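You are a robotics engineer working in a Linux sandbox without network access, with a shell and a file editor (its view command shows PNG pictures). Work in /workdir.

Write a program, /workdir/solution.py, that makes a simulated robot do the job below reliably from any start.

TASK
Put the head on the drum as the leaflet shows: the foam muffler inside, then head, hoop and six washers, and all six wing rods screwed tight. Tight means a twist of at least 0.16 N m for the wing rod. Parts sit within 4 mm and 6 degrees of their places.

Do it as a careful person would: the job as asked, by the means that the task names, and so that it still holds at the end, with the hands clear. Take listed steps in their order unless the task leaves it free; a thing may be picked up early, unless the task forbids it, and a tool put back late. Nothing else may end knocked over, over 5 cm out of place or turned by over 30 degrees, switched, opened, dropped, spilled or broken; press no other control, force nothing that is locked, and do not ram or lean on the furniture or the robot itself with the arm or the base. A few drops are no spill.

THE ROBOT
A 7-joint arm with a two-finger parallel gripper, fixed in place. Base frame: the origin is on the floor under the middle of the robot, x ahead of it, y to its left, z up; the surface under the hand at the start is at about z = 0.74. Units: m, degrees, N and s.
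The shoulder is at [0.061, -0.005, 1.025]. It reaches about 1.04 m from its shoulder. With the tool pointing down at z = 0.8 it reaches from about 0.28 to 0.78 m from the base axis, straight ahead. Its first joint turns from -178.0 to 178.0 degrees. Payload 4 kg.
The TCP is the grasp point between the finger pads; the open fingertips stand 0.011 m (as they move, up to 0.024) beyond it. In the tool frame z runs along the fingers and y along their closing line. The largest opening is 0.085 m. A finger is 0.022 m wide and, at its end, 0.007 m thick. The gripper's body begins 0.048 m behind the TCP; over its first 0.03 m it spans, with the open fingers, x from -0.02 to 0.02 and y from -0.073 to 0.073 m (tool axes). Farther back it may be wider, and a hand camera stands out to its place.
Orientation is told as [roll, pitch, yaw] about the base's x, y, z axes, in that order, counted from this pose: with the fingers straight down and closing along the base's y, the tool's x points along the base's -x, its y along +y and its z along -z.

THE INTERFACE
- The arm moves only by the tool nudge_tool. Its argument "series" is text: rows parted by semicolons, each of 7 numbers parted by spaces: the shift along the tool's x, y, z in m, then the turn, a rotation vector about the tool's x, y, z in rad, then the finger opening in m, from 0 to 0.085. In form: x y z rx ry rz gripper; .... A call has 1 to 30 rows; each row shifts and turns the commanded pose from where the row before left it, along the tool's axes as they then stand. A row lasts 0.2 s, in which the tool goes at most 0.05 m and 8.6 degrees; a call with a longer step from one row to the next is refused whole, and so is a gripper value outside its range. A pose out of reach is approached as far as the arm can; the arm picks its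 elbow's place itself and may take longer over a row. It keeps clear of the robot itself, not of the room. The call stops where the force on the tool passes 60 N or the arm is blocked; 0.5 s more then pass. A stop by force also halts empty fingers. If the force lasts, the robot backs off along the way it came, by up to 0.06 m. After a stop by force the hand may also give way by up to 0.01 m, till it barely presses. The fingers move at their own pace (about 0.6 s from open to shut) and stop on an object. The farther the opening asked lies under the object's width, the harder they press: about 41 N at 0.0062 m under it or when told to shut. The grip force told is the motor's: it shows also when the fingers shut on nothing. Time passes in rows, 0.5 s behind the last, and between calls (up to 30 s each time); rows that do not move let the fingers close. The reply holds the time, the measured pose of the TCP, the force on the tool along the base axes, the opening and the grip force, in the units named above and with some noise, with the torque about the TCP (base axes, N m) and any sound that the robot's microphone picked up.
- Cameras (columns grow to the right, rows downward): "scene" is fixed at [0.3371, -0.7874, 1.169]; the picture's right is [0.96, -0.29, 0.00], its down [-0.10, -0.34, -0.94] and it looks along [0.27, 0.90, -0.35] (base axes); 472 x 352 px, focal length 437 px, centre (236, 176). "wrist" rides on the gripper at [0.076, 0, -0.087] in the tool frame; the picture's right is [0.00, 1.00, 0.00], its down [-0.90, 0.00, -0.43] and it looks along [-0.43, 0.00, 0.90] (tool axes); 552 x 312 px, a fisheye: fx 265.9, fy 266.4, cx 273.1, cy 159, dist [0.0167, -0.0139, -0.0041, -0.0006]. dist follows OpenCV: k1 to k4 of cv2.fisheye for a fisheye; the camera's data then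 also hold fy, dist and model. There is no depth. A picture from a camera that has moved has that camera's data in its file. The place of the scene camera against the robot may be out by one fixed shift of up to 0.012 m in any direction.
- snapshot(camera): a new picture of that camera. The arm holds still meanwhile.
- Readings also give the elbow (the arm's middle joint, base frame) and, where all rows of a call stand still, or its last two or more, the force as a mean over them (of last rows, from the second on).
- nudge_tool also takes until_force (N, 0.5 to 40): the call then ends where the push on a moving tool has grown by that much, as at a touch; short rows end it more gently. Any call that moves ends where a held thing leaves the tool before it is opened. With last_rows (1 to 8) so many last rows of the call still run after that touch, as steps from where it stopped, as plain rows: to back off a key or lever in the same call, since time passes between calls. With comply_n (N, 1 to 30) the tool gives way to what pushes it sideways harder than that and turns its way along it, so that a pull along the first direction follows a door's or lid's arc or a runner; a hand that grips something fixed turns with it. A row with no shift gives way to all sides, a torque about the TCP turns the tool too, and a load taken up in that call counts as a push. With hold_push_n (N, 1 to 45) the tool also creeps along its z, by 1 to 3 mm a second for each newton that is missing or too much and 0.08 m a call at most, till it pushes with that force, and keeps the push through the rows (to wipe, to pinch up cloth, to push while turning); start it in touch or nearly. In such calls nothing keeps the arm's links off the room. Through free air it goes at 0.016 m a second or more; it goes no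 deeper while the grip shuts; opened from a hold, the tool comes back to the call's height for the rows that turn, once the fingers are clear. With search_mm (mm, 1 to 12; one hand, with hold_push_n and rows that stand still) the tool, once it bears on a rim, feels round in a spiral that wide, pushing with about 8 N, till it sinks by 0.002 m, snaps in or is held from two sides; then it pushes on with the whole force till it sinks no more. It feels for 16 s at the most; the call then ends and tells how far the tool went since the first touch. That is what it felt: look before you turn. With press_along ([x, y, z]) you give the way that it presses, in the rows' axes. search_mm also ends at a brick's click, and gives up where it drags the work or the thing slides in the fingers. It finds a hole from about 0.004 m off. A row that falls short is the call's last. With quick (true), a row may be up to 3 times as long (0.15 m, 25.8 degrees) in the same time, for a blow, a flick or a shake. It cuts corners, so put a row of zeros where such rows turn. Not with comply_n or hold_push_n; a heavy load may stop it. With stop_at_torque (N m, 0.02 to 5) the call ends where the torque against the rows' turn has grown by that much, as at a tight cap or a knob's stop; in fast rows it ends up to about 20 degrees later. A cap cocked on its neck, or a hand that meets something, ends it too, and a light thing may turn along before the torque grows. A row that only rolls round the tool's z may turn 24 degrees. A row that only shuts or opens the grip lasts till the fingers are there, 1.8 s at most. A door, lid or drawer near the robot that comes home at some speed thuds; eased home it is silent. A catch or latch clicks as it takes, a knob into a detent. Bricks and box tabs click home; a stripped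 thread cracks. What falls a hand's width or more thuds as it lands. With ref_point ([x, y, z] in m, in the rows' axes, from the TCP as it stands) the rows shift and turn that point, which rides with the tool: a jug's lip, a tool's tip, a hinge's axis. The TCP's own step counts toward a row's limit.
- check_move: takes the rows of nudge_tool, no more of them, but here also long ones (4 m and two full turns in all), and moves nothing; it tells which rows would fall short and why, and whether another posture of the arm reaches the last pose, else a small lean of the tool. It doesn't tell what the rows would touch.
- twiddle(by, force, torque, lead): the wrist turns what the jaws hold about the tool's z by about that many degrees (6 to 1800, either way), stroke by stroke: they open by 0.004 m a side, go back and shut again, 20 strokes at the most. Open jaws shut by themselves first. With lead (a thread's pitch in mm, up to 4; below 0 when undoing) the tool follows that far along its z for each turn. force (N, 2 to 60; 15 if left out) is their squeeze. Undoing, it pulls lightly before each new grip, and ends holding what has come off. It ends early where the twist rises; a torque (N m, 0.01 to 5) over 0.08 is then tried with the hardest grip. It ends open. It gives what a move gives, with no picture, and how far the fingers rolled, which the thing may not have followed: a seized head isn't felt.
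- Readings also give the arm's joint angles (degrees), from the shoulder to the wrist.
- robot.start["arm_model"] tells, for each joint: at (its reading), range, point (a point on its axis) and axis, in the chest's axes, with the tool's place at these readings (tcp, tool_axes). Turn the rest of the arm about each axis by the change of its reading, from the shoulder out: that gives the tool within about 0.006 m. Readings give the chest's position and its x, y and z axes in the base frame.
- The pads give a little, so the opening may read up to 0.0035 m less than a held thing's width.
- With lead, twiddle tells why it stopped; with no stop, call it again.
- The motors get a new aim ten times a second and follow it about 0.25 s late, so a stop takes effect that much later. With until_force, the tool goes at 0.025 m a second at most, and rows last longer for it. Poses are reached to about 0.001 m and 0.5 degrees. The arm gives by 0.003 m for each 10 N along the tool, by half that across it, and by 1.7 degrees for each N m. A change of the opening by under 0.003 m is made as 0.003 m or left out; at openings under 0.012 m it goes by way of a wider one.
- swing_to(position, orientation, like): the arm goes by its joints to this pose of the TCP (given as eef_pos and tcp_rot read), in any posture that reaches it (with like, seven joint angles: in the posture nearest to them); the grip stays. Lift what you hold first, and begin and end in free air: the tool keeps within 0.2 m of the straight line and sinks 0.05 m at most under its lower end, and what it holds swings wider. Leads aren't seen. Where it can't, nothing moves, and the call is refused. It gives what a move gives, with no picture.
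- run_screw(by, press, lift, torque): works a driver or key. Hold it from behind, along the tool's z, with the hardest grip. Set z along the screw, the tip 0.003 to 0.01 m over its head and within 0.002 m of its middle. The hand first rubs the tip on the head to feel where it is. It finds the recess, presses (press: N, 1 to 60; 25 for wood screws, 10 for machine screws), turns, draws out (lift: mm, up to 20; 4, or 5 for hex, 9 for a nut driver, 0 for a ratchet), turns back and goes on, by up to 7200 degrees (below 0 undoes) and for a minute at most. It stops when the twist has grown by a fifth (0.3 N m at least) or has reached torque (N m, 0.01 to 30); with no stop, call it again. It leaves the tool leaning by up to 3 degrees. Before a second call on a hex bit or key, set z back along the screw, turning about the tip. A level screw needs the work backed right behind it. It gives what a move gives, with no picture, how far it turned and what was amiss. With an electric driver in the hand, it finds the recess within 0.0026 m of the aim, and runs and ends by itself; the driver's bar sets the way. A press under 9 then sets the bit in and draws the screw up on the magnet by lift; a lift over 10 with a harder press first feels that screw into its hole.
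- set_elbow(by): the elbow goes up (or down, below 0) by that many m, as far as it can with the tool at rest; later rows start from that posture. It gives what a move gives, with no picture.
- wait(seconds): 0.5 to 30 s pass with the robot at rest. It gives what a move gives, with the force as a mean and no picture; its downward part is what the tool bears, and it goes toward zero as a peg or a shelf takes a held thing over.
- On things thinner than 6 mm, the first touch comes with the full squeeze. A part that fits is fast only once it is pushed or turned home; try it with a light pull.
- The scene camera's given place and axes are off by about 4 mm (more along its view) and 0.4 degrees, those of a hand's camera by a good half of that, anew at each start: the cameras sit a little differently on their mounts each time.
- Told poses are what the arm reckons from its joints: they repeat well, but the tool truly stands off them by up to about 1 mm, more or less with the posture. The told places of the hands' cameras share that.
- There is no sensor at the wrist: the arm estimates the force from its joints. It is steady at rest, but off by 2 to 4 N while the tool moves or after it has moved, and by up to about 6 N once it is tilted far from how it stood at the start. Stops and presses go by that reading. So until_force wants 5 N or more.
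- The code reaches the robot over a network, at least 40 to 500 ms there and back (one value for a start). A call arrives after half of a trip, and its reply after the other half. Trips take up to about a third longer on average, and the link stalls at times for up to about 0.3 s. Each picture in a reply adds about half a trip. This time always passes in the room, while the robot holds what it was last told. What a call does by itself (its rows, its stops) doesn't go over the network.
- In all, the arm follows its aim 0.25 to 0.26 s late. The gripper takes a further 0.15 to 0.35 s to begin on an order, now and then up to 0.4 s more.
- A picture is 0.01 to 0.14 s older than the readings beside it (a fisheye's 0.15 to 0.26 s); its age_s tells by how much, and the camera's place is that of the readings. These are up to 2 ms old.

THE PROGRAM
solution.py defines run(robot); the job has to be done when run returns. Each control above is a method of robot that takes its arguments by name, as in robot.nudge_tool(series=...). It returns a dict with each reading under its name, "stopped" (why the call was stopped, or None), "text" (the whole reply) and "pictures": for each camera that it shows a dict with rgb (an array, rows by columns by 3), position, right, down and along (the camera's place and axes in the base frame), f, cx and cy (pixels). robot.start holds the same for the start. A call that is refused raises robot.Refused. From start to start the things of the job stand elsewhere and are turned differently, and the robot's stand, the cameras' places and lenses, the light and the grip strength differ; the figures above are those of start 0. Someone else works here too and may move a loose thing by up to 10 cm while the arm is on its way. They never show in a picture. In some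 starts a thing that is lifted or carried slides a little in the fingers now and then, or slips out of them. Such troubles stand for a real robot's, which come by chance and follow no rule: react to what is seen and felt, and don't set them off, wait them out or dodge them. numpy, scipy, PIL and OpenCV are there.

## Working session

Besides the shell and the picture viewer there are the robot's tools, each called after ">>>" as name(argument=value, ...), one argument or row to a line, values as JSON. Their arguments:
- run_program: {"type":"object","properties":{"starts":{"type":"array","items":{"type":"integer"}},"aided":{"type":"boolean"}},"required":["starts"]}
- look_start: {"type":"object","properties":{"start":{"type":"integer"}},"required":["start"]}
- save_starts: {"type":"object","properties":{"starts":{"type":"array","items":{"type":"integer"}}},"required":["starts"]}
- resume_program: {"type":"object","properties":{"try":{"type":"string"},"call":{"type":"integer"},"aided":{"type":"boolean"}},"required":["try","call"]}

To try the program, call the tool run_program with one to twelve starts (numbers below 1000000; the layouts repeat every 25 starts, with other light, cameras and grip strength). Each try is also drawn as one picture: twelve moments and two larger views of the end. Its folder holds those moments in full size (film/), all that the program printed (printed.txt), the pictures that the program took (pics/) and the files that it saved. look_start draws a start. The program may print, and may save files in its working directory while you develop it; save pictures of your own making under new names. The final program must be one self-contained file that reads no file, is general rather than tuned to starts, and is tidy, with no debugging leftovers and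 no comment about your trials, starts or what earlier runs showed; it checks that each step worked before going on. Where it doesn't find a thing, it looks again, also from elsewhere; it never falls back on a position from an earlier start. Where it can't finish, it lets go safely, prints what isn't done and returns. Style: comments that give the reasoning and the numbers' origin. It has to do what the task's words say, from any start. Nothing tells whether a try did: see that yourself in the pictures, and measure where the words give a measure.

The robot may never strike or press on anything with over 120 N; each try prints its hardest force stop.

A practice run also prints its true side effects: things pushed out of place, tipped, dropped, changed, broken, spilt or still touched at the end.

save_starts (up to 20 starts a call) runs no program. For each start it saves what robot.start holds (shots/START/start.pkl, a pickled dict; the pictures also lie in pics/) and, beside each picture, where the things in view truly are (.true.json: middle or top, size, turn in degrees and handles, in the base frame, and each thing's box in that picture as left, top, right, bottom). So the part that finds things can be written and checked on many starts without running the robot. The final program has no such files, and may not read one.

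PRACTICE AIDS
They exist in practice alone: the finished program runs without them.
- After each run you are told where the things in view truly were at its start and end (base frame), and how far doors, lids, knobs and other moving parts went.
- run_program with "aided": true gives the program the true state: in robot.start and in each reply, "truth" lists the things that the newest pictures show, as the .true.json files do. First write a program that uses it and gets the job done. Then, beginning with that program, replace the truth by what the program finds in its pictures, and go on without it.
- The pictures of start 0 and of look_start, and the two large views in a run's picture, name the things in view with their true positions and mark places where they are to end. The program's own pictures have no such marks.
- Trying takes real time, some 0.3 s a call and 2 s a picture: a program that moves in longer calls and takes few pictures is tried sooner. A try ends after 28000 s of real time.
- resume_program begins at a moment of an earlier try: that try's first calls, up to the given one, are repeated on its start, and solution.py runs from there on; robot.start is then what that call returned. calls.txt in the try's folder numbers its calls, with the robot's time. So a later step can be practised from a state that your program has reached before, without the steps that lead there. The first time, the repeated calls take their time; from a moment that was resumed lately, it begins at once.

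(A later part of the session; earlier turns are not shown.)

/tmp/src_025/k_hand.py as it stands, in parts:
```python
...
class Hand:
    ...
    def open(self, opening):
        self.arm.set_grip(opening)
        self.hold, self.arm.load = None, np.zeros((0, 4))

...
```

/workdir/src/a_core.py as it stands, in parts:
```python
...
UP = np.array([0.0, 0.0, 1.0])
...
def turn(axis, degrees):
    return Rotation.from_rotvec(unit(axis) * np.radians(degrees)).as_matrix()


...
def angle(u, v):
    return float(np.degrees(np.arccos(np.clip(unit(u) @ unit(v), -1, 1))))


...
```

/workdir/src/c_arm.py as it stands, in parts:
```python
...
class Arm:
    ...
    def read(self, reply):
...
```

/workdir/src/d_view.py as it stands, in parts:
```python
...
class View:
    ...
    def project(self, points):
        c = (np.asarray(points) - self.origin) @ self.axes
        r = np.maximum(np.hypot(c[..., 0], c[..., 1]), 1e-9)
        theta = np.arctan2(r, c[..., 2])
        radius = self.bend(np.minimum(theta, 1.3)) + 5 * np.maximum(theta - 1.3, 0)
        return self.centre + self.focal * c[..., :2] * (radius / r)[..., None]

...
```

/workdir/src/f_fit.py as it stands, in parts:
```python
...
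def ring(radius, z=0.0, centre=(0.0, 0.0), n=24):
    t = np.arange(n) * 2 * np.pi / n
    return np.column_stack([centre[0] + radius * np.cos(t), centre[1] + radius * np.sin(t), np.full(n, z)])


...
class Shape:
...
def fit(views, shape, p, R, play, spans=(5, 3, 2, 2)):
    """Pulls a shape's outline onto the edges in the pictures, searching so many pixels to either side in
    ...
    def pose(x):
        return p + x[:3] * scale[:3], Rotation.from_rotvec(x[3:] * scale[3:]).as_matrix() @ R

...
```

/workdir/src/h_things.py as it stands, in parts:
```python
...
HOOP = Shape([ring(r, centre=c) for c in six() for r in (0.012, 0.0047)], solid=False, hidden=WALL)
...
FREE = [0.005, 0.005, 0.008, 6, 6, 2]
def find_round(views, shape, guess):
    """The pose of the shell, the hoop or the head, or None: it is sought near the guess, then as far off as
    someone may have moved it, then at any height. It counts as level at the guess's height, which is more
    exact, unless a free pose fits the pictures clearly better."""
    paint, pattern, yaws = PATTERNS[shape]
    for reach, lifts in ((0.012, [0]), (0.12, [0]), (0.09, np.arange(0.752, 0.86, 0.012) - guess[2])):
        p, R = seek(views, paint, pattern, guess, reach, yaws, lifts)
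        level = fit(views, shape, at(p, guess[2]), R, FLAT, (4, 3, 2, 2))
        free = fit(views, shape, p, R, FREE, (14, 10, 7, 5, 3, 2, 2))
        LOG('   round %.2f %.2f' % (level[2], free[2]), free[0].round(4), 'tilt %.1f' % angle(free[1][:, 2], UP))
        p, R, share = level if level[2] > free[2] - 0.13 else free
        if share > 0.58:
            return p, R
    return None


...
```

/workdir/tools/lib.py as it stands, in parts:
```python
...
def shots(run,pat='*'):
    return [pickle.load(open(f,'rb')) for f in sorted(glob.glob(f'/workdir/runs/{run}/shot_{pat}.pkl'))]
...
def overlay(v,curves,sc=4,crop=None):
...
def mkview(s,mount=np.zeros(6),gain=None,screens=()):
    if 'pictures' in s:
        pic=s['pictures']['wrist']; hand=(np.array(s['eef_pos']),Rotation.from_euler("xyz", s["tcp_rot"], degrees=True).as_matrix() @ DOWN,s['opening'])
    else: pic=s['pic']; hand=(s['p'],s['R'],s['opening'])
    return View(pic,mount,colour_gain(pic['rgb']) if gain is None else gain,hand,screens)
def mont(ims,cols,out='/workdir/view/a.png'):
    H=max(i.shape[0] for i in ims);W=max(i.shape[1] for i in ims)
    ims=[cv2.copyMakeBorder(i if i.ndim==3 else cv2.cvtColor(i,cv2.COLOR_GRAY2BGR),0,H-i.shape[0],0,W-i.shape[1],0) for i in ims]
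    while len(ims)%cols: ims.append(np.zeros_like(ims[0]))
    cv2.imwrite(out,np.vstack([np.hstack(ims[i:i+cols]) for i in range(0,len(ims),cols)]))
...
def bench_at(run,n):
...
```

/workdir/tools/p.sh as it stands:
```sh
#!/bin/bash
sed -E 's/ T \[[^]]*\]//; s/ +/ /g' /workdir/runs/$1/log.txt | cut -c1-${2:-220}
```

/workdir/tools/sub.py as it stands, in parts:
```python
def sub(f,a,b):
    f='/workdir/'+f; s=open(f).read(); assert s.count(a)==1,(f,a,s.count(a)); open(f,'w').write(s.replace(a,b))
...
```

```bash
cd /workdir && cat src/f_fit.py src/g_rods.py src/i_plan.py
```

```text
# ---------------------------------------------------------------------------- fitting shapes to pictures

def ring(radius, z=0.0, centre=(0.0, 0.0), n=24):
    t = np.arange(n) * 2 * np.pi / n
    return np.column_stack([centre[0] + radius * np.cos(t), centre[1] + radius * np.sin(t), np.full(n, z)])


def barrel(radius, low, high, n=24):
    return np.vstack([ring(radius, low, n=n), ring(radius, high, n=n)])


class Shape:
    """What a thing looks like: convex parts in its own frame, and the paint (a channel of View) that is
    high on it. Of a solid only the common outline of the parts shows, else each part's own; outlines
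    between the `hidden` radii are left out."""

    def __init__(self, parts, paint=None, solid=True, hidden=(0, 0)):
        self.parts, self.paint, self.solid, self.hidden = parts, paint, solid, hidden


def outline(view, shape, p, R):
    """Visible points along the shape's outline, in its frame, with their outward normals in the picture."""
    hulls, points, normals, owner = [], [], [], []
    for k, part in enumerate(shape.parts):
        pixels = view.project(p + part @ R.T)
        order = cv2.convexHull(pixels.astype(np.float32), returnPoints=False).ravel()
        order = np.append(order, order[0])
        sides = np.diff(pixels[order], axis=0)
        lengths = np.hypot(*sides.T) + 1e-9
        outward = sides[:, ::-1] * [1, -1] / lengths[:, None]
        hulls.append((outward, (outward * pixels[order[:-1]]).sum(1)))
        walked = np.cumsum(lengths)
        marks = np.linspace(0, walked[-1], int(np.clip(walked[-1] / 2.5, 8, 120)), endpoint=False)
        i = np.searchsorted(walked, marks, side="right")
        back = ((walked[i] - marks) / lengths[i])[:, None]
        points.append(part[order[i]] * back + part[order[i + 1]] * (1 - back))
        normals.append(outward[i])
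        owner.append(np.full(len(i), k))
    points, normals, owner = np.vstack(points), np.vstack(normals), np.concatenate(owner)
    world = p + points @ R.T
    pixels = view.project(world)
    radii = np.hypot(points[:, 0], points[:, 1])
    keep = view.shows(world, pixels) & ((radii <= shape.hidden[0]) | (radii >= shape.hidden[1]))
    if shape.solid:
        for k, (outward, offsets) in enumerate(hulls):
            keep &= (owner == k) | (((pixels + 1.5 * normals) @ outward.T - offsets).max(1) > 0)
    return points[keep], normals[keep]


def edges_near(view, paint, pixels, normals, span):
    """For each outline point, how far out along its normal the clearest edge lies, and how clear it is
    (0 to 1). A paint is a channel that is high inside the body; without one, any change of colour counts."""
    steps = np.arange(-span - 1, span + 1.1, 0.5)
    profile = view.sample(getattr(view, paint or "smooth"), pixels[:, None] + normals[:, None] * steps[:, None])
    drop = profile[:, :-4] - profile[:, 4:]
    if paint:
        drop = np.maximum(drop, 0)
    else:
        drop = np.linalg.norm(drop, axis=-1) / (profile.mean((1, 2))[:, None] + 20)
    steps = steps[2:-2]
    peaks = np.zeros(drop.shape, bool)
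    peaks[:, 1:-1] = (drop[:, 1:-1] >= drop[:, :-2]) & (drop[:, 1:-1] > drop[:, 2:])
    merit = peaks * drop / (drop + 0.25) * np.exp(-0.5 * (steps / span) ** 2)
    i, rows = np.clip(merit.argmax(1), 1, len(steps) - 2), np.arange(len(drop))
    before, top, after = drop[rows, i - 1], drop[rows, i], drop[rows, i + 1]
    fine = 0.25 * (after - before) / np.maximum(2 * top - before - after, 1e-6)
    return steps[i] + np.clip(fine, -0.25, 0.25), peaks[rows, i] * np.clip(top / 0.15 - 0.4, 0, 1)


def fit(views, shape, p, R, play, spans=(5, 3, 2, 2)):
    """Pulls a shape's outline onto the edges in the pictures, searching so many pixels to either side in
    each round. The paint tells which edge is meant, but misplaces it by a pixel, so the narrow rounds do
    without. `play` is how far the guess may be out along and about the base axes (m, degrees; 0 holds it).
    Gives the pose and the share of the visible outline that lies on an edge."""
    scale = np.r_[play[:3], np.radians(play[3:])]
    x, share = np.zeros(6), 0.0

    def pose(x):
        return p + x[:3] * scale[:3], Rotation.from_rotvec(x[3:] * scale[3:]).as_matrix() @ R

    for span in spans:
        here, axes = pose(x)
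        slopes, misses, clear = [], [], []
        for view in views:
            points, normals = outline(view, shape, here, axes)
            if not len(points):
                continue
            arms = points @ axes.T
            pixels = view.project(here + arms)
            miss, clearness = edges_near(view, shape.paint if span > 2 else None, pixels, normals, span)
            push = np.stack([((view.project(here + arms + 1e-4 * e) - pixels) * normals).sum(1) / 1e-4
                             for e in np.eye(3)], 1)
            slopes.append(np.hstack([push, np.cross(arms, push)]) * scale)
            misses.append(miss)
            clear.append(clearness)
        if sum(map(len, misses)) < 8:
            return p, R, 0.0
        J, miss, clear = np.vstack(slopes), np.concatenate(misses), np.concatenate(clear)
        step = np.zeros(6)
        for width in span * np.array([2.0, 0.8, 0.5, 0.35, 0.3]):
            # Neighbouring points err together, so each counts as if it were a few pixels unsure.
            weight = 0.3 * clear / (1 + ((miss - J @ step) / width) ** 2) ** 2
            step = np.linalg.solve(J.T @ (J * weight[:, None]) + np.eye(6), J.T @ (weight * miss) - x)
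        x = x + step
        share = np.mean(clear * (np.abs(miss - J @ step) < 1))
    return (*pose(x), share)


def seek(views, paint, marks, guess, reach, yaws, lifts):
    """Slides, turns and lifts a pattern of marks (x, y, z, weight) within reach of the guess to where it
    gathers most paint."""
    steps = np.arange(-reach, reach + 0.001, 0.003)
    grid = guess + np.array([(x, y, z) for x in steps for y in steps for z in lifts])
    images = [cv2.GaussianBlur(getattr(view, paint), (0, 0), 1.5) * view.free for view in views]
    scores = np.zeros((len(yaws), len(grid)))
    for score, yaw in zip(scores, yaws):
        points = grid[:, None] + marks[:, :3] @ turn(UP, yaw).T
        for view, image in zip(views, images):
            score += view.sample(image, view.project(points)) @ marks[:, 3]
    k, i = np.unravel_index(np.argmax(scores), scores.shape)
    return grid[i], turn(UP, yaws[k])


def votes(views, images, points):
    """The mean of the images over the pictures that show each point. Near pictures count more, and one
    picture alone is held in doubt."""
    total, weights = np.zeros(len(points)), np.zeros(len(points))
    for view, image in zip(views, images):
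        pixels = view.project(points)
        weight = view.shows(points, pixels) * 0.06 / ((points - view.origin) ** 2).sum(1)
        total += weight * view.sample(image, pixels)
        weights += weight
    return total / (weights + 1)


def peaks(points, scores, least, apart):
    """The best-scoring points, no two nearer than `apart`."""
    points = points[scores > least][np.argsort(-scores[scores > least])]
    found = []
    while len(points):
        found.append(points[0])
        points = points[np.linalg.norm(points - points[0], axis=1) > apart]
    return found


# ---------------------------------------------------------------------------- finding the wing rods

class Rod:
    """A wing rod. Its frame sits in the middle of the wing, with z toward the tip and x along the wing.
    The wing is 32 x 7 mm and reaches from z = -7 to 9 mm, then come a neck, a collar and the shank."""
    TOP, COLLAR, TIP = -0.007, 0.023, 0.058
    SHAPE = Shape([np.array([(sx * x, sy * 0.0035, z) for sx in (-1, 1) for sy in (-1, 1) for x, z in
                             ((0.0145, -0.007), (0.016, -0.005), (0.016, 0.0035), (0.0145, 0.0055), (0.005, 0.009))]),
                   barrel(0.0038, 0.009, 0.02, 12), barrel(0.0063, 0.02, COLLAR, 12),
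                   np.vstack([barrel(0.00225, COLLAR, 0.054, 12), ring(0.001, TIP, n=6)])], "rod")
    STEM_SHAPE = Shape(SHAPE.parts[2:], "rod")
    # Balls that fill the wing and the stem.
    WING = np.array([(x, y, z, 0.0015) for x in np.linspace(-0.0135, 0.0135, 6) for y in (-0.002, 0.002)
                     for z in (-0.005, -0.0005, 0.004)])
    STEM = np.array([(0, 0, z, 0.004 if z < 0.023 else 0.00225) for z in np.linspace(0.011, 0.056, 16)])
    BALLS = np.vstack([WING, STEM])

    def __init__(self, p, R, hole=None, merit=0.0, share=0.0):
        self.p, self.R, self.hole, self.merit, self.share = p, R, hole, merit, share
        self.axis, self.tip = R[:, 2], p + R[:, 2] * self.TIP
        self.score = merit + 400 * share        # a rod in plain view has about 650
        neck, collar = p + 0.007 * self.axis, p + self.COLLAR * self.axis
        self.solids = [Box(p, R, [0.016, 0.0035, 0.007]), Cylinder(neck, collar, 0.005),
                       Cylinder(collar, self.tip, 0.00225)]

    def polished(self, views, play):
        p, R, share = fit(views, self.SHAPE, self.p, self.R, play, spans=(3, 2, 2))
        return Rod(p, R, self.hole, self.merit, share)


def rod_merit(views, evidence, places, axes):
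    """For rods at these poses: the area (mm2, as a mean over the pictures) of rod-like pixels that each
    would cover, less that of others."""
    points = places[:, None] + Rod.BALLS[:, :3] @ axes.transpose(0, 2, 1)
    n, merit = len(Rod.WING), np.zeros(len(places))
    for view, image in zip(views, evidence):
        sight = np.abs(unit(places.mean(0) - view.origin) @ axes)
        pixels = view.project(points)
        values = view.sample(image, pixels) * view.shows(points, pixels)
        merit += values[:, :n].mean(1) * (sight @ [7 * 14, 32 * 14, 32 * 7])
        merit += values[:, n:] @ Rod.STEM[:, 3] * 6000 * np.sqrt(1.0001 - sight[:, 2] ** 2)
    return merit / len(views)


def loose_rod(views, evidence, spot, solids, seed):
    """The rod that best fits the pictures with its wing near the spot: random tries, narrowed down in
    rounds about the best few of them. Cutting into a solid or floating costs merit."""
    rng = np.random.default_rng(seed)
    axes = Rotation.random(1500, rng).as_matrix()
    axes = axes[(axes[:, 2, 2] < 0.5) & (spot[2] + Rod.TIP * axes[:, 2, 2] > TABLE - 0.008)]
    places = spot + rng.normal(0, 0.002 * (seed + 1), (len(axes), 3))
    for spread, kept in ((1, 24), (0.8, 16), (0.6, 10), (0.45, 6), (0.3, 4), (0.2, 3), (0.1, 2), (0, 1)):
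        gap = clearance(places, axes, Rod.BALLS, solids)
        merit = rod_merit(views, evidence, places, axes) - 20000 * np.maximum(np.abs(gap) - 0.0015, 0)
        best = np.resize(np.argsort(-merit)[:kept], 300)
        size = spread * (np.arange(300) >= kept)[:, None] * rng.uniform(0.3, 1.2, (300, 1))
        places = places[best] + size * rng.normal(0, 0.003, (300, 3))
        axes = axes[best] @ Rotation.from_rotvec(size * rng.normal(0, [0.12, 0.12, 0.5], (300, 3))).as_matrix()
    return Rod(places[0], axes[0], None, merit.max()).polished(views, [0.002] * 3 + [8] * 3)


def standing_rod(views, evidence, place, hole=None):
    """The upright rod that best fits the pictures with its wing at this place."""
    axes = np.array([frame(-UP, heading(yaw)) for yaw in range(0, 180, 5)])
    merit = rod_merit(views, evidence, np.tile(place, (len(axes), 1)), axes)
    return Rod(place, axes[merit.argmax()], hole, merit.max()).polished(views, [0.002, 0.002, 0, 0, 0, 8])


def rod_evidence(view):
    return (cv2.GaussianBlur(view.rod, (0, 0), 1.0) - 0.4) * view.free


def erase(view, image, parts):
    """Blanks what the picture shows of these convex parts."""
    mask = np.zeros(image.shape, np.uint8)
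    for part in parts:
        cv2.fillConvexPoly(mask, cv2.convexHull(view.project(part).round().astype(np.int32)), 1)
    image[cv2.dilate(mask, np.ones((5, 5))) > 0] = 0


def seen_hole(view, hole):
    """Where an empty hole of the rack shows in the picture, if it does."""
    if angle(view.origin - hole, UP) < 35:
        p, _, share = fit([view], HOLE, hole, np.eye(3), [0.006, 0.006, 0, 0, 0, 0], (7, 4, 2, 2))
        around = view.project(p + ring(0.0055))        # bare wood, or it is a rod's neck in its collar
        if share > 0.85 and view.sample(view.free, around).min() > 0.5 and view.sample(view.rod, around).mean() < 0.25:
            return p
    return None


def racked_rod(views, evidence, board, k):
    """The rod that stands in this hole of the rack, if any."""
    hole = board.rack_holes[k]
    place = hole + UP * Rod.COLLAR
    near = [i for i, view in enumerate(views) if all(view.shows(p, view.project(p)) for p in place + ring(0.008, n=4))]
    near = sorted(near, key=lambda i: np.linalg.norm(views[i].origin - place))[:4]
    if not near or any(seen_hole(views[i], hole) is not None for i in near):
        return None
    rod = standing_rod([views[i] for i in near], [evidence[i] for i in near], place, k)
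    REJECT(rod, rod.merit > 25 and rod.share > 0.55)
    return rod if rod.merit > 25 and rod.share > 0.55 else None


def find_rods(views, board, corner, far_corner, others, chrome, least):
    """All rods of at least that score whose wings are in this part of the board's frame and not in one of
    the other things. The chrome parts of the drum look like rods, and are blanked."""
    evidence, rods = [rod_evidence(view) for view in views], []
    for view, image in zip(views, evidence):
        erase(view, image, chrome)

    def note(rod):
        rods.append(rod)
        for view, image in zip(views, evidence):
            erase(view, image, [rod.p + part @ rod.R.T for part in Rod.SHAPE.parts])

    def blobs(points):
        return votes(views, [cv2.GaussianBlur(image, (0, 0), 3.5) for image in evidence], points)

    for k, hole in enumerate(board.rack_holes):
        if np.all((corner < board.local(hole)[:2]) & (board.local(hole)[:2] < far_corner)):
            rod = racked_rod(views, evidence, board, k)
            if rod is not None:
                note(rod)
    solids = board.solids + others
    points = board.grid(corner, far_corner, 0.004, np.arange(TABLE + 0.004, 0.86, 0.005))
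    # A wing is at most half its length off what it rests on, or a neck's length over the rack.
    gap = gaps(points[:, None], 0, board.solids)
    points = points[(gap > 0.002) & ((gap < 0.018) | (board.rack.distance(points) < 0.03))]
    points = points[gaps(points[:, None], 0, others) > 0.002]
    for spot in peaks(points, blobs(points), 0.05, 0.012)[:40]:
        near = [k for k, view in enumerate(views) if view.shows(spot, view.project(spot))]
        near = sorted(near, key=lambda k: np.linalg.norm(views[k].origin - spot))[:4]
        if len(near) < 2 or blobs(spot[None])[0] < 0.04:        # it was part of a rod found before
            continue
        tries = []
        for seed in range(5):
            tries.append(loose_rod([views[k] for k in near], [evidence[k] for k in near], spot, solids, seed))
            rod = max(tries, key=lambda rod: rod.score)
            if rod.share > 0.65 or rod.merit < 25 * seed:       # plainly right, or nothing there
                break
        REJECT(rod, rod.merit > 90 and rod.share > 0.3 and rod.score > least)
        if rod.merit > 90 and rod.share > 0.3 and rod.score > least:
            note(rod)
    return rods


# ---------------------------------------------------------------------------- planning grasps

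class Hold:
    """A way to take a thing: the tool's pose, the thing's width between the pads, the opening to come in
    with, the way out, the thing's pose and its bulk as balls, the opening to shut to, and how far the
    opening may then read off the width."""

    def __init__(self, p, R, width, opening, way, thing_p, thing_R, balls, squeeze=0.0, slack=0.004):
        self.p, self.R, self.width, self.opening, self.way = p, R, width, opening, way
        self.balls, self.squeeze, self.slack, self.crowded = balls, squeeze, slack, False
        self.inner_p, self.inner_R = R.T @ (thing_p - p), R.T @ thing_R

    def load(self):
        return np.column_stack([self.inner_p + self.balls[:, :3] @ self.inner_R.T, self.balls[:, 3]])

    def tool_pose(self, p, R):
        """Where the tool has to be for the thing to have this pose."""
        axes = R @ self.inner_R.T
        return p - axes @ self.inner_p, axes

    def thing_pose(self, p, R):
        return p + R @ self.inner_p, R @ self.inner_R


def patch(half, low, high):
    return np.array([(u, s) for u in np.arange(0.0005 - half, half, 0.001) for s in np.arange(low, high, 0.001)])


class Face:
    """Where the pads can bear on a small thing: the width between them, the turns of the closing line about
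    the thing's z, the face as points (a millimetre apart, across and along that z), how many of them make
    a sure hold, and points that the pads must stay off. `origin` and `axes` may replace the thing's frame."""

    def __init__(self, width, rolls, points, enough, off_limits=np.zeros((0, 2)), origin=(0, 0, 0), axes=np.eye(3)):
        self.width, self.rolls, self.points, self.enough = width, rolls, points, enough
        self.off_limits, self.origin, self.axes = off_limits, origin, axes

    def holds(self, thing):
        """Tool poses that put the pads on this face and point downward: the places, the axes, how sure each
        hold is (up to 1), and a number shared by those with the same axes."""
        shifts = np.array([(x, z) for x in np.arange(-0.012, 0.0121, 0.002) for z in np.arange(-0.012, 0.0121, 0.001)])
        p, R, middle = thing.p + thing.R @ self.origin, thing.R @ self.axes, self.points.mean(0)
        found = []
        for roll, swing in product(self.rolls, range(-180, 180, 15)):
            axes = R @ turn(UP, roll - 90) @ turn([0, 1, 0], swing)
            if axes[2, 2] > -0.4 or abs(axes[2, 1]) > 0.45:
                continue
            c, s = heading(swing)[:2]

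            def covered(plane):
                across, along = ((plane - middle) @ [[c, s], [-s, c]]).T
                return ((np.abs(across - shifts[:, :1]) < 0.011) & (along < shifts[:, 1:])).sum(1)

            sure = np.minimum(covered(self.points) / self.enough, 1) * (covered(self.off_limits) == 0)
            for (x, z), value in zip(shifts[sure > 0.65], sure[sure > 0.65]):
                tcp = p + R[:, 2] * middle[1] + axes @ [x, 0, z - tip_reach(self.width)]
                # Of equally sure holds, those in the middle of the pads forgive most.
                found.append((tcp, axes, value - 5 * abs(x) - 2 * abs(z - 0.006), roll * 1000 + swing))
        return [np.array(column) for column in zip(*found)]


# A rod can be taken by its wing's ends or flats, by its shank or, as a last resort, from wing to tip.
ENDS = Face(0.032, [0, 180], patch(0.0035, -0.0045, 0.004), 50)
FLATS = Face(0.007, [90, 270], patch(0.015, -0.0065, 0.006), 150, patch(0.006, 0.012, 0.024))
SHANK = Face(0.0045, range(0, 360, 15), patch(0.005, 0.026, 0.054), 170, patch(0.008, 0.0, 0.025))
LENGTH = Face(0.065, [90, 270], patch(0.002, -0.0015, 0.002), 21, origin=(0, 0, 0.0255), axes=turn([1, 0, 0], 90))


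def small_holds(thing, faces, fixed, loose, arm, upright):
    """Holds on a rod or a washer that the hand can reach and leave, best first. `fixed` solids must not be
    touched, but the fingertips may go down to a floor; `loose` ones are avoided where that can be. With
    `upright`, holds count less the more the tool would have to lean to stand the thing up."""
    options = []
    for face in faces:
        columns = face.holds(thing)
        if not columns:
            continue
        opening = max(face.width + 0.008, 0.015)
        hand = hand_shape(opening)
        fine = clearance(columns[0], columns[1], hand_shape(face.width)[TIP_CORNERS], fixed) > -0.0002
        places, axes, sure, group = [column[fine] for column in columns]
        if not len(places):
            continue
        room = clearance(places + UP * 0.003, axes, hand, fixed)
        elbow_room = clearance(places + UP * 0.003, axes, hand, loose)
        lean = np.degrees(np.arccos(np.minimum(-axes[:, 2, 2], 1)))
        merit = 3 * sure + 700 * np.minimum(room, 0.003) + 600 * np.clip(elbow_room, -0.003, 0.003) - (lean / 50) ** 2
        if upright:
            merit -= (np.degrees(np.arccos(np.clip(axes[:, :, 2] @ thing.axis, -1, 1))) / 55) ** 2
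            merit += 0.7 * (axes[:, :, 0] @ thing.axis > -0.3)         # the camera sees the tip
        merit[room < 0.0012] = -np.inf
        for g in np.unique(group):
            i = np.flatnonzero(group == g)[np.argmax(merit[group == g])]
            if np.isfinite(merit[i]):
                options.append((merit[i], places[i], axes[i], face.width, opening, elbow_room[i]))
    lying = clearance(thing.p, thing.R, thing.BALLS, fixed)
    for merit, p, R, width, opening, elbow_room in sorted(options, key=lambda option: -option[0]):
        if not arm.reaches(p, R):
            continue
        for way in [UP] if thing.hole is not None else [UP, -R[:, 2], unit(UP - 3 * at(R[:, 2], 0))]:
            path = np.array([way * d for d in (0.008, 0.016, 0.025, 0.035, 0.05)]
                            + [way * 0.05 + UP * h for h in (0.02, 0.05)])
            if clearance(p + path, R, hand_shape(opening), fixed).min() > 0.001 \
                    and clearance(p + path, R, hand_shape(opening), loose).min() > min(elbow_room, 0.001) - 0.001 \
                    and clearance(thing.p + path, thing.R, thing.BALLS, fixed).min() > min(lying, 0) - 0.001 \
                    and arm.reaches(p + path[-2], R):
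                hold = Hold(p, R, width, opening, way, thing.p, thing.R, thing.BALLS)
                hold.crowded = elbow_room < 0
                yield hold
                break


def balls_of(points, radius):
    return np.column_stack([points, np.full(len(points), radius)])


def ranked(holds, fixed, arm, least_gap):
    """Of (cost, hold) pairs, the holds that the hand can come in to and lift from, best first."""
    options = []
    for cost, hold in holds:
        path = hold.p + np.outer([0, 0.012, 0.025, 0.05], hold.way)
        gap = clearance(path, hold.R, hand_shape(hold.opening), fixed).min()
        postures = arm.postures(hold.p, hold.R) if gap > least_gap else []
        if postures and arm.reaches(path[-1], hold.R):
            options.append((cost + 4000 * max(0.008 - gap, 0) + arm.strain(postures[0]), len(options), hold))
    return [hold for *_, hold in sorted(options)]


def muffler_holds(p, R):
    """(Cost, hold) pairs for the muffler: across its round side or, where it lies, across its ends."""
    balls = np.array([(0, 0, z, 0.029) for z in (-0.015, 0.015)])
    slants = [(0, 0)] + list(product((15, 30, 45, 60, 70), (0, 180)))
    for yaw, (lean, roll) in product(bearing(R[:, 2]) + np.arange(0, 360, 15), slants):
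        axes = tool(yaw, lean, roll)
        along = abs(axes[:, 1] @ R[:, 2])
        if (along < 0.1 or along > 0.99) and (lean < 50 or abs(R[2, 2]) < 0.5):
            # The pads bear over the middle of a lying muffler and on the upper half of a standing one.
            tcp = p - axes[:, 2] * 0.008 + R[:, 2] * R[2, 2] * 0.006
            width = 0.055 if along < 0.1 else 0.061
            yield 0.3 * lean, Hold(tcp, axes, width, width + 0.02, UP, p, R, balls, width - 0.017)


def head_holds(p, R):
    """(Cost, hold) pairs for the head: one pad 10 mm under its ring and one on top. The hand's body keeps
    off the table only if the fingers point down a little; the head tips into line as they shut."""
    balls = balls_of(np.vstack([ring(0.1, -0.007), ring(0.05, -0.007, n=12)]), 0.008)
    for azimuth in range(0, 360, 4):
        for dip in (23, 30):
            under = p + R @ (-0.107 * heading(azimuth) - 0.013 * UP)
            across = R @ (np.sin(np.radians(dip)) * heading(azimuth) + np.cos(np.radians(dip)) * UP)
            for side in (1, -1):
                axes = R @ tool(azimuth, 90 - dip, 90 * side)
                tcp, up = under + across * 0.009 + axes[:, 2] * (0.01 - tip_reach(0.018)), axes[:, 1] * side
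                yield 10 * (dip - 23), Hold(tcp, axes, 0.014, 0.036, -axes[:, 2], tcp + 0.0045 * up + 0.1195 * axes[:, 2],
                                            frame(up, np.cross(up, axes[:, 2])), balls, slack=0.01)


def hoop_holds(p, R, floor):
    """(Cost, hold) pairs for the hoop: from above, on its wall between two ears, best where that lies highest.
    16 mm under its top, the wall steps out by 4 mm into a skirt. The hoop's weight would pry a weak grip off
    the bare wall, so the pads go down to the skirt if the floor inside the hoop lets them."""
    balls = balls_of(np.vstack([ring(0.105, -0.006), six()]), 0.01)
    for azimuth in range(30, 360, 60):
        room = (p + R @ (0.104 * heading(azimuth)))[2] + 0.0145 - floor
        depth, width = (min(room, 0.022), 0.007) if room > 0.0195 else (0.012, 0.003)
        wall = R @ ((0.103 + width / 2) * heading(azimuth) + UP * (0.016 - depth + tip_reach(width)))
        for side in (90, -90):
            yield -8000 * wall[2] - 4000 * depth, Hold(p + wall, R @ tool(azimuth + side), width, 0.026, R[:, 2], p, R, balls)


def best_placing(hold, poses, solids, arm, least_gap):
    """Of the thing's poses (cost, place, axes), the number of the one that the hand can best bring it down to
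    and let go at; None if there is none."""
    options = []
    for k, (cost, p, R) in enumerate(poses):
        p, R = hold.tool_pose(p, R)
        gap = clearance(p + np.outer([0, 0.02], UP), R, hand_shape(hold.opening), solids).min()
        if gap > least_gap:
            # The last joint is near its limit when the camera is on the robot's side of the tool.
            inward = -unit(at(p, 0)) @ R[:, 0]
            options.append((cost + 4000 * max(0.008 - gap, 0) + 10 * inward, k, p, R))
    found, start = [], (arm.postures(hold.p, hold.R) + [arm.q])[0]
    for cost, k, p, R in sorted(options, key=lambda option: option[0]):
        postures = arm.postures(p, R)
        if postures and arm.reaches(p + UP * 0.04, R):
            found.append((cost + min(arm.strain(q, start) for q in postures), k))
            if len(found) == 25:
                break
    return min(found)[1] if found else None
```

```bash
cd /workdir && for s in 128 133; do tools/p.sh 024_start$s 200 | grep -E "FALLEN|^x |====="; done; ls runs | grep 024; cat tools/lib.py
```

```text
===== head t 82.5 cpu 17
===== rack t 173.5 cpu 23
===== draw t 354.3 cpu 52
===== hoop t 401.6 cpu 54
===== drop washer t 444.8 cpu 56
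x the arm fell short of a place
===== drop washer t 474.9 cpu 57
FALLEN shot 48 from [ 0.5158 -0.0607 0.8077] []
===== drop washer t 501.9 cpu 58
FALLEN shot 51 from [ 0.5448 -0.0322 0.8573] ([0.545, -0.032, 0.76], 0, -72.0)
===== drop washer t 564.0 cpu 60
FALLEN shot 59 from [0.5885 0.0561 0.878 ] ([0.591, 0.062, 0.838], 90, -16.0)
===== drop washer t 636.4 cpu 63
FALLEN shot 67 from [0.6324 0.1712 0.8776] ([0.632, 0.171, 0.836], 0, -103.0)
===== drop washer t 693.9 cpu 65
FALLEN shot 75 from [0.5558 0.0284 0.8775] ([0.555, 0.0, 0.76], 0, -109.0)
===== drop rod t 769.9 cpu 67
FALLEN shot 82 from [0.6249 0.0805 0.9208] ([0.689, -0.027, 0.761], 96, -6.0)
===== drop rod t 841.9 cpu 77
FALLEN shot 88 from [0.6064 0.0917 0.9213] ([0.628, 0.121, 0.837], 96, -47.0)
===== drop rod t 899.8 cpu 81
FALLEN shot 94 from [0.5415 0.1331 0.92 ] ([0.343, 0.028, 0.747], 96, 145.0)
===== drop rod t 985.4 cpu 87
FALLEN shot 100 from [0.5975 0.1682 0.9214] ([0.628, 0.153, 0.843], 91, -128.0)
===== tour t 1040.4 cpu 92
===== head t 76.1 cpu 17
===== rack t 196.5 cpu 33
===== draw t 509.9 cpu 63
===== hoop t 553.0 cpu 66
===== drop washer t 605.7 cpu 69
x the arm fell short of a place
===== drop washer t 636.7 cpu 70
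FALLEN shot 50 from [ 0.5644 -0.3607 0.8086] []
===== drop washer t 663.1 cpu 71
FALLEN shot 53 from [ 0.5885 -0.328 0.8573] ([0.599, -0.329, 0.762], 90, -91.0)
===== drop washer t 717.5 cpu 73
FALLEN shot 61 from [ 0.6172 -0.3387 0.8777] ([0.618, -0.34, 0.76], 0, -85.0)
===== drop washer t 773.2 cpu 75
FALLEN shot 69 from [ 0.6587 -0.1133 0.8777] ([0.659, -0.113, 0.836], 0, -84.0)
===== drop washer t 829.1 cpu 76
===== FAILED t 834.4 cpu 77
024_start125
024_start126
024_start127
024_start128
024_start130
024_start131
024_start133
024_start137
024_start139
024_start140
024_start146
024_start149
import pickle,glob,sys,json
for f in sorted(glob.glob('/workdir/src/*.py'))+['/workdir/exp/hooks.py']: exec(compile(open(f).read(),f,'exec'))
LOG=print
np.set_printoptions(precision=4,suppress=True,linewidth=170)
def shots(run,pat='*'):
    return [pickle.load(open(f,'rb')) for f in sorted(glob.glob(f'/workdir/runs/{run}/shot_{pat}.pkl'))]
def circle(c,r,n=90):
    t=np.linspace(0,2*np.pi,n); return np.array(c)+r*np.stack([np.cos(t),np.sin(t),0*t],1)
def overlay(v,curves,sc=4,crop=None):
    im=cv2.resize(np.clip(v.rgb,0,255).astype(np.uint8),None,fx=sc,fy=sc,interpolation=cv2.INTER_CUBIC)[:,:,::-1].copy()
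    cols=[(0,255,0),(255,0,255),(255,255,0),(0,0,255),(255,0,0),(0,255,255)]
    for i,c in enumerate(curves):
        u=(v.project(c)+0.5)*sc-0.5
        for x,y in u:
            if abs(x)<1e4 and abs(y)<1e4: cv2.circle(im,(int(x*16),int(y*16)),16,cols[i%6],-1,cv2.LINE_AA,4)
    if crop is not None:
        x,y,w,h=crop; x=int(np.clip(x-w/2,0,v.width-w)); y=int(np.clip(y-h/2,0,v.height-h))
        im=im[y*sc:(y+h)*sc,x*sc:(x+w)*sc]
    return im
def layout(s):
    th={}
    for cam in ['scene','wrist']:
        for t in json.load(open(f'/workdir/shots/{s%25}/pics/000_{cam}.true.json'))['things']:
            th[(t['name'],tuple(t['centre']))]=t
    th=list(th.values()); yaw={5:45,6:-45}.get(s%25,0)
    sh=[t for t in th if any(n in t['name'] for n in ('shell','hoop','head'))][0]
    off=[0.035,0] if 'shell' in sh['name'] else [0.025,-0.295] if 'hoop' in sh['name'] else [0.022,0.295]
    return at(sh['centre'],0)-turn(UP,yaw)@[*off,0],yaw,th

def mkview(s,mount=np.zeros(6),gain=None,screens=()):
    if 'pictures' in s:
        pic=s['pictures']['wrist']; hand=(np.array(s['eef_pos']),Rotation.from_euler("xyz", s["tcp_rot"], degrees=True).as_matrix() @ DOWN,s['opening'])
    else: pic=s['pic']; hand=(s['p'],s['R'],s['opening'])
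    return View(pic,mount,colour_gain(pic['rgb']) if gain is None else gain,hand,screens)
def mont(ims,cols,out='/workdir/view/a.png'):
    H=max(i.shape[0] for i in ims);W=max(i.shape[1] for i in ims)
    ims=[cv2.copyMakeBorder(i if i.ndim==3 else cv2.cvtColor(i,cv2.COLOR_GRAY2BGR),0,H-i.shape[0],0,W-i.shape[1],0) for i in ims]
    while len(ims)%cols: ims.append(np.zeros_like(ims[0]))
    cv2.imwrite(out,np.vstack([np.hstack(ims[i:i+cols]) for i in range(0,len(ims),cols)]))
def u8(x,lo=0,hi=1): return np.clip((x-lo)/(hi-lo)*255,0,255).astype(np.uint8)
def bgr(v): return np.clip(v.rgb,0,255).astype(np.uint8)[:,:,::-1].copy()
class FakeRobot:
    class Refused(Exception): pass
    def __init__(s,start): s.start=pickle.load(open(f'/workdir/shots/{start%25}/start.pkl','rb'))
def bench_at(run,n):
    s=shots(run,'%03d'%n)[0]; b=Bench(FakeRobot(int(run.split('start')[1])))
    b.mount,b.gain=s['mount'],s['gain']; b.board=Board(*s['board'])
    b.shell,b.head,b.hoop,b.muffler=s['shell'],s['head'],s['hoop'],s['muffler']
    if b.head is not None and len(b.head)==3: b.head=(b.head,np.eye(3))
    if b.muffler is not None and len(b.muffler)==3: b.muffler=None
    a=b.arm; a.p,a.R,a.q=s['p'],s['R'],s['q']; a.rebase()
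    return b,s
```

```bash
cd /workdir && cat > /tmp/w1.py <<'E'
exec(open('/workdir/tools/lib.py').read())
cases=[('024_start128',51,[0.545, -0.032, 0.76]),('024_start128',59,[0.591, 0.062, 0.838]),('024_start128',67,[0.632, 0.171, 0.836]),('024_start133',53,[0.599, -0.329, 0.762]),('024_start133',61,[0.618, -0.34, 0.76])]
ims=[]
for run,n,p in cases:
    for k in range(0,6):
        s=shots(run,'%03d'%(n+k))[0]; v=mkview(s,s['mount'],s['gain']); u=v.project(np.array(p))
        ims.append(overlay(v,[],4,(u[0],u[1],56,56)))
mont(ims,6)
E
python3 /tmp/w1.py
```

```text
(no output)
```

View /workdir/view/a.png

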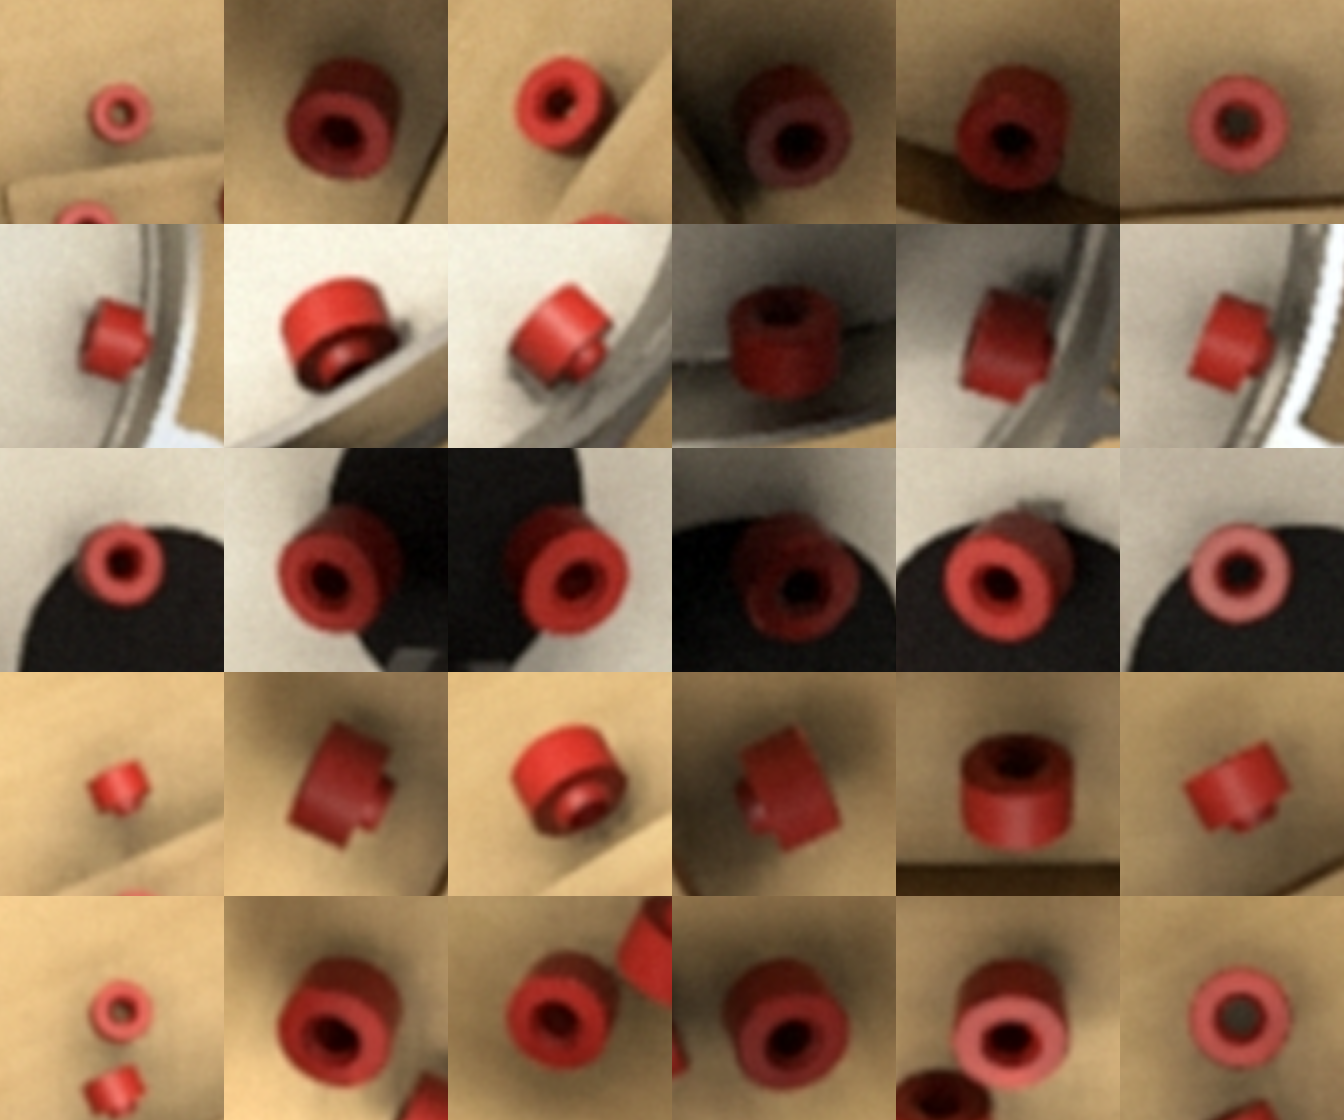

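```bash
cd /workdir && for d in runs/02[0-9]_*; do n=$(grep -c "lifted" $d/log.txt 2>/dev/null); m=$(grep -c "slipped" $d/log.txt 2>/dev/null); echo -n "$(basename $d) lifts $n slips $m; "; done; echo; for d in runs/02[0-9]_*; do grep -B4 "slipped" $d/log.txt | grep -E "PLAN|shut|lifted|slipped" | sed -E 's/ +/ /g; s/err.*op / op /; s/q \[.*\] t/t/' | cut -c1-110 | sed "s/^/$(basename $d) /"; done | head -70
```

```text
020_start100 lifts 0 slips 0; 020_start101 lifts 0 slips 0; 020_start102 lifts 0 slips 0; 020_start105 lifts 0 slips 0; 020_start106 lifts 0 slips 0; 020_start108 lifts 0 slips 0; 020_start114 lifts 0 slips 0; 020_start115 lifts 0 slips 0; 020_start116 lifts 0 slips 0; 020_start120 lifts 0 slips 0; 020_start121 lifts 0 slips 0; 020_start124 lifts 0 slips 0; 021_start100 lifts 5 slips 0; 021_start102 lifts 9 slips 0; 021_start105 lifts 4 slips 0; 021_start106 lifts 2 slips 0; 021_start115 lifts 10 slips 0; 021_start121 lifts 9 slips 0; 022_start100 lifts 0 slips 0; 022_start102 lifts 0 slips 0; 023_start100 lifts 1 slips 0; 023_start102 lifts 23 slips 0; 023_start105 lifts 23 slips 0; 023_start106 lifts 1 slips 0; 023_start114 lifts 8 slips 0; 023_start115 lifts 1 slips 0; 023_start121 lifts 22 slips 0; 023_start124 lifts 1 slips 0; 024_start125 lifts 25 slips 1; 024_start126 lifts 21 slips 0; 024_start127 lifts 12 slips 0; 024_start128 lifts 15 slips 0; 024_start130 lifts 27 slips 0; 024_start131 lifts 20 slips 0; 024_start133 lifts 12 slips 0; 024_start137 lifts 13 slips 0; 024_start139 lifts 18 slips 0; 024_start140 lifts 24 slips 0; 024_start146 lifts 26 slips 0; 024_start149 lifts 26 slips 0; 025_start126 lifts 3 slips 0; 025_start127 lifts 2 slips 0; 025_start137 lifts 8 slips 0; 025_start140 lifts 2 slips 0; 026_start126 lifts 3 slips 0; 026_start127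 lifts 3 slips 0; 026_start137 lifts 2 slips 0; 026_start140 lifts 6 slips 0; 
024_start125 MISHAP a thing slipped from the fingers t 532.6
```

```bash
cd /workdir && for d in runs/02[1-6]_*; do grep -h -E "MISHAP|DROPPED" $d/log.txt | sed -E 's/ +/ /g' | cut -c1-70 | sed "s/^/$(basename $d) /"; done | awk '{k=$1" "$2" "$3" "$4" "$5" "$6" "$7" "$8; sub(/ t [0-9.]+/,"",k); c[k]++} END{for(k in c) print c[k],k}' | sort -k2 | head -60
```

```text
8 023_start100 MISHAP the fingers missed a thing t
2 023_start102 MISHAP the arm would not swing: it
6 023_start102 MISHAP the fingers missed a thing t
1 023_start102 MISHAP the move was stopped: stopped in
3 023_start105 MISHAP the arm would not swing: it
4 023_start105 MISHAP the fingers missed a thing t
1 023_start121 MISHAP the arm would not swing: it
1 023_start121 MISHAP the fingers missed a thing t
4 023_start121 MISHAP the move was stopped: stopped in
8 023_start124 MISHAP the fingers missed a thing t
1 024_start125 DROPPED [0.5501 0.4386 0.8432] [('drum head', [0.742,
1 024_start125 MISHAP a thing slipped from the fingers
1 024_start126 DROPPED [ 0.4782 -0.3561 0.9534] [('drum head',
1 024_start126 DROPPED [ 0.5051 -0.3422 0.9547] [('drum head',
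1 024_start126 DROPPED [ 0.5354 -0.3296 0.9561] [('drum head',
1 024_start126 DROPPED [ 0.5623 -0.3052 0.9463] [('drum head',
1 024_start126 DROPPED [ 0.5737 -0.3126 0.9353] [('drum head',
1 024_start126 DROPPED [ 0.5943 -0.3314 0.9326] [('drum head',
1 024_start126 DROPPED [ 0.643 -0.1748 0.9429] [('drum head',
1 024_start126 DROPPED [ 0.6641 -0.1911 0.9367] [('drum head',
1 024_start126 DROPPED [0.5592 0.1742 0.8088] [('drum head', [0.693,
9 024_start126 MISHAP the move was stopped: stopped in
1 024_start127 DROPPED [ 0.6262 -0.0359 1.0079] [('drum head',
1 024_start127 MISHAP the move was stopped: stopped in
1 024_start130 DROPPED [0.1427 0.4807 0.9648] [('drum head', [0.444,
1 024_start130 DROPPED [0.2465 0.4548 0.8062] [('drum head', [0.444,
3 024_start130 MISHAP the fingers missed a thing t
2 024_start130 MISHAP the move was stopped: stopped in
4 024_start131 MISHAP the move was stopped: stopped in
1 024_start131 MISHAP there is no way to a
2 024_start133 MISHAP there is no way to a
1 024_start137 DROPPED [ 0.5097 -0.4212 0.9581] [('drum head',
1 024_start137 DROPPED [ 0.5477 -0.4449 0.9569] [('drum head',
1 024_start137 DROPPED [ 0.5603 -0.4283 0.9362] [('drum head',
1 024_start137 DROPPED [ 0.5807 -0.4406 0.9336] [('drum head',
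1 024_start137 DROPPED [ 0.5931 -0.3779 0.9325] [('drum head',
1 024_start137 DROPPED [ 0.5992 -0.2991 0.9315] [('drum head',
1 024_start137 DROPPED [ 0.6457 -0.2988 0.9422] [('drum head',
1 024_start137 DROPPED [ 0.6643 -0.3134 0.9334] [('drum head',
8 024_start137 MISHAP the move was stopped: stopped in
1 024_start137 MISHAP there is no way to a
1 024_start139 DROPPED [ 0.3774 -0.2597 1.2761] [('drum head',
3 024_start139 MISHAP the fingers missed a thing t
1 024_start139 MISHAP the move was stopped: stopped in
1 024_start139 MISHAP there is no way to a
1 024_start146 DROPPED [0.3836 0.4203 0.8005] [('drum head', [0.693,
1 024_start146 MISHAP the fingers missed a thing t
4 024_start146 MISHAP the fingers missed a wing t
1 024_start146 MISHAP the move was stopped: stopped in
4 024_start149 MISHAP the fingers missed a wing t
1 024_start149 MISHAP there is no way to a
1 025_start126 MISHAP the arm fell short of a
8 025_start137 MISHAP there is no way to a
1 026_start137 MISHAP the fingers missed a thing t
```

```bash
cd /workdir && cat tools/sub.py && cat > /tmp/e1.py <<'E'
exec(open('/workdir/tools/sub.py').read())
sub('h_things', '''        free = fit(views, shape, p, R, FREE, (14, 10, 7, 5, 3, 2, 2))
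''', '''        free = fit(views, shape, p, R, FREE, (14, 10, 7, 5, 3, 2, 2))
        if max(level[2], free[2]) < 0.68:       # it may be cocked, with one side resting on what it should be round
            free = max([free] + [fit(views, shape, free[0] + UP * 0.004, turn(axis, 7) @ R, FREE, (10, 7, 5, 3, 2, 2))
                                 for axis in ring(1, n=6)], key=lambda option: option[2])
''')
E
python3 /tmp/e1.py; cat > /tmp/t1.py <<'E'
exec(open('/workdir/tools/lib.py').read())
import time
for n in (25,27,29):
    b,s=bench_at('026_start137',n)
    views=[mkview(x,b.mount,b.gain,b.board.solids) for x in [shots('026_start137','%03d'%k)[0] for k in (n,n+1)]]
    t=time.process_time(); pose=find_round(views,HOOP,np.array([.6158,-.1274,.828])); print(n,pose and (pose[0],angle(pose[1][:,2],UP)),time.process_time()-t,[(t['centre'],t['tilt']) for t in s['truth'] if 'hoop' in t['name']])
E
python3 /tmp/t1.py
```

```text
def sub(f,a,b):
    f='/workdir/'+f; s=open(f).read(); assert s.count(a)==1,(f,a,s.count(a)); open(f,'w').write(s.replace(a,b))
def cut(f,a,b,new):
    """replace from the start of a up to (not including) b"""
    f='/workdir/'+f; s=open(f).read(); assert s.count(a)==1,(f,a,s.count(a)); i=s.index(a); j=s.index(b,i) if b else len(s); open(f,'w').write(s[:i]+new+s[j:])
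   round 0.25 0.48 [ 0.6145 -0.1308  0.8268] tilt 3.6
   round 0.25 0.48 [ 0.6145 -0.1308  0.8268] tilt 3.6
   round 0.25 0.47 [ 0.6145 -0.1308  0.8267] tilt 3.6
25 None 17.845178557 [([0.615, -0.134, 0.834], 8)]
   round 0.31 0.47 [ 0.6139 -0.1306  0.8275] tilt 4.5
   round 0.31 0.47 [ 0.6139 -0.1306  0.8275] tilt 4.5
   round 0.32 0.77 [ 0.6161 -0.1332  0.8342] tilt 7.8
27 (array([ 0.6161, -0.1332,  0.8342]), 7.805556390624425) 17.279319867 [([0.615, -0.134, 0.834], 8)]
   round 0.28 0.46 [ 0.6147 -0.1309  0.8282] tilt 4.1
   round 0.28 0.46 [ 0.6147 -0.1309  0.8282] tilt 4.1
   round 0.28 0.46 [ 0.6148 -0.131   0.8281] tilt 4.1
29 None 17.382109747999998 [([0.615, -0.134, 0.834], 8)]Traceback (most recent call last):
  File "/tmp/e1.py", line 2, in <module>
    sub('h_things', '''        free = fit(views, shape, p, R, FREE, (14, 10, 7, 5, 3, 2, 2))
    ~~~^^^^^^^^^^^^^^^^^^^^^^^^^^^^^^^^^^^^^^^^^^^^^^^^^^^^^^^^^^^^^^^^^^^^^^^^^^^^^^^^^^^^^
    ''', '''        free = fit(views, shape, p, R, FREE, (14, 10, 7, 5, 3, 2, 2))
    ^^^^^^^^^^^^^^^^^^^^^^^^^^^^^^^^^^^^^^^^^^^^^^^^^^^^^^^^^^^^^^^^^^^^^^^^^^^^^
    ...<2 lines>...
                                     for axis in ring(1, n=6)], key=lambda option: option[2])
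                                     ^^^^^^^^^^^^^^^^^^^^^^^^^^^^^^^^^^^^^^^^^^^^^^^^^^^^^^^^
    ''')
    ^^^^
  File "<string>", line 2, in sub
FileNotFoundError: [Errno 2] No such file or directory: '/workdir/h_things'
```

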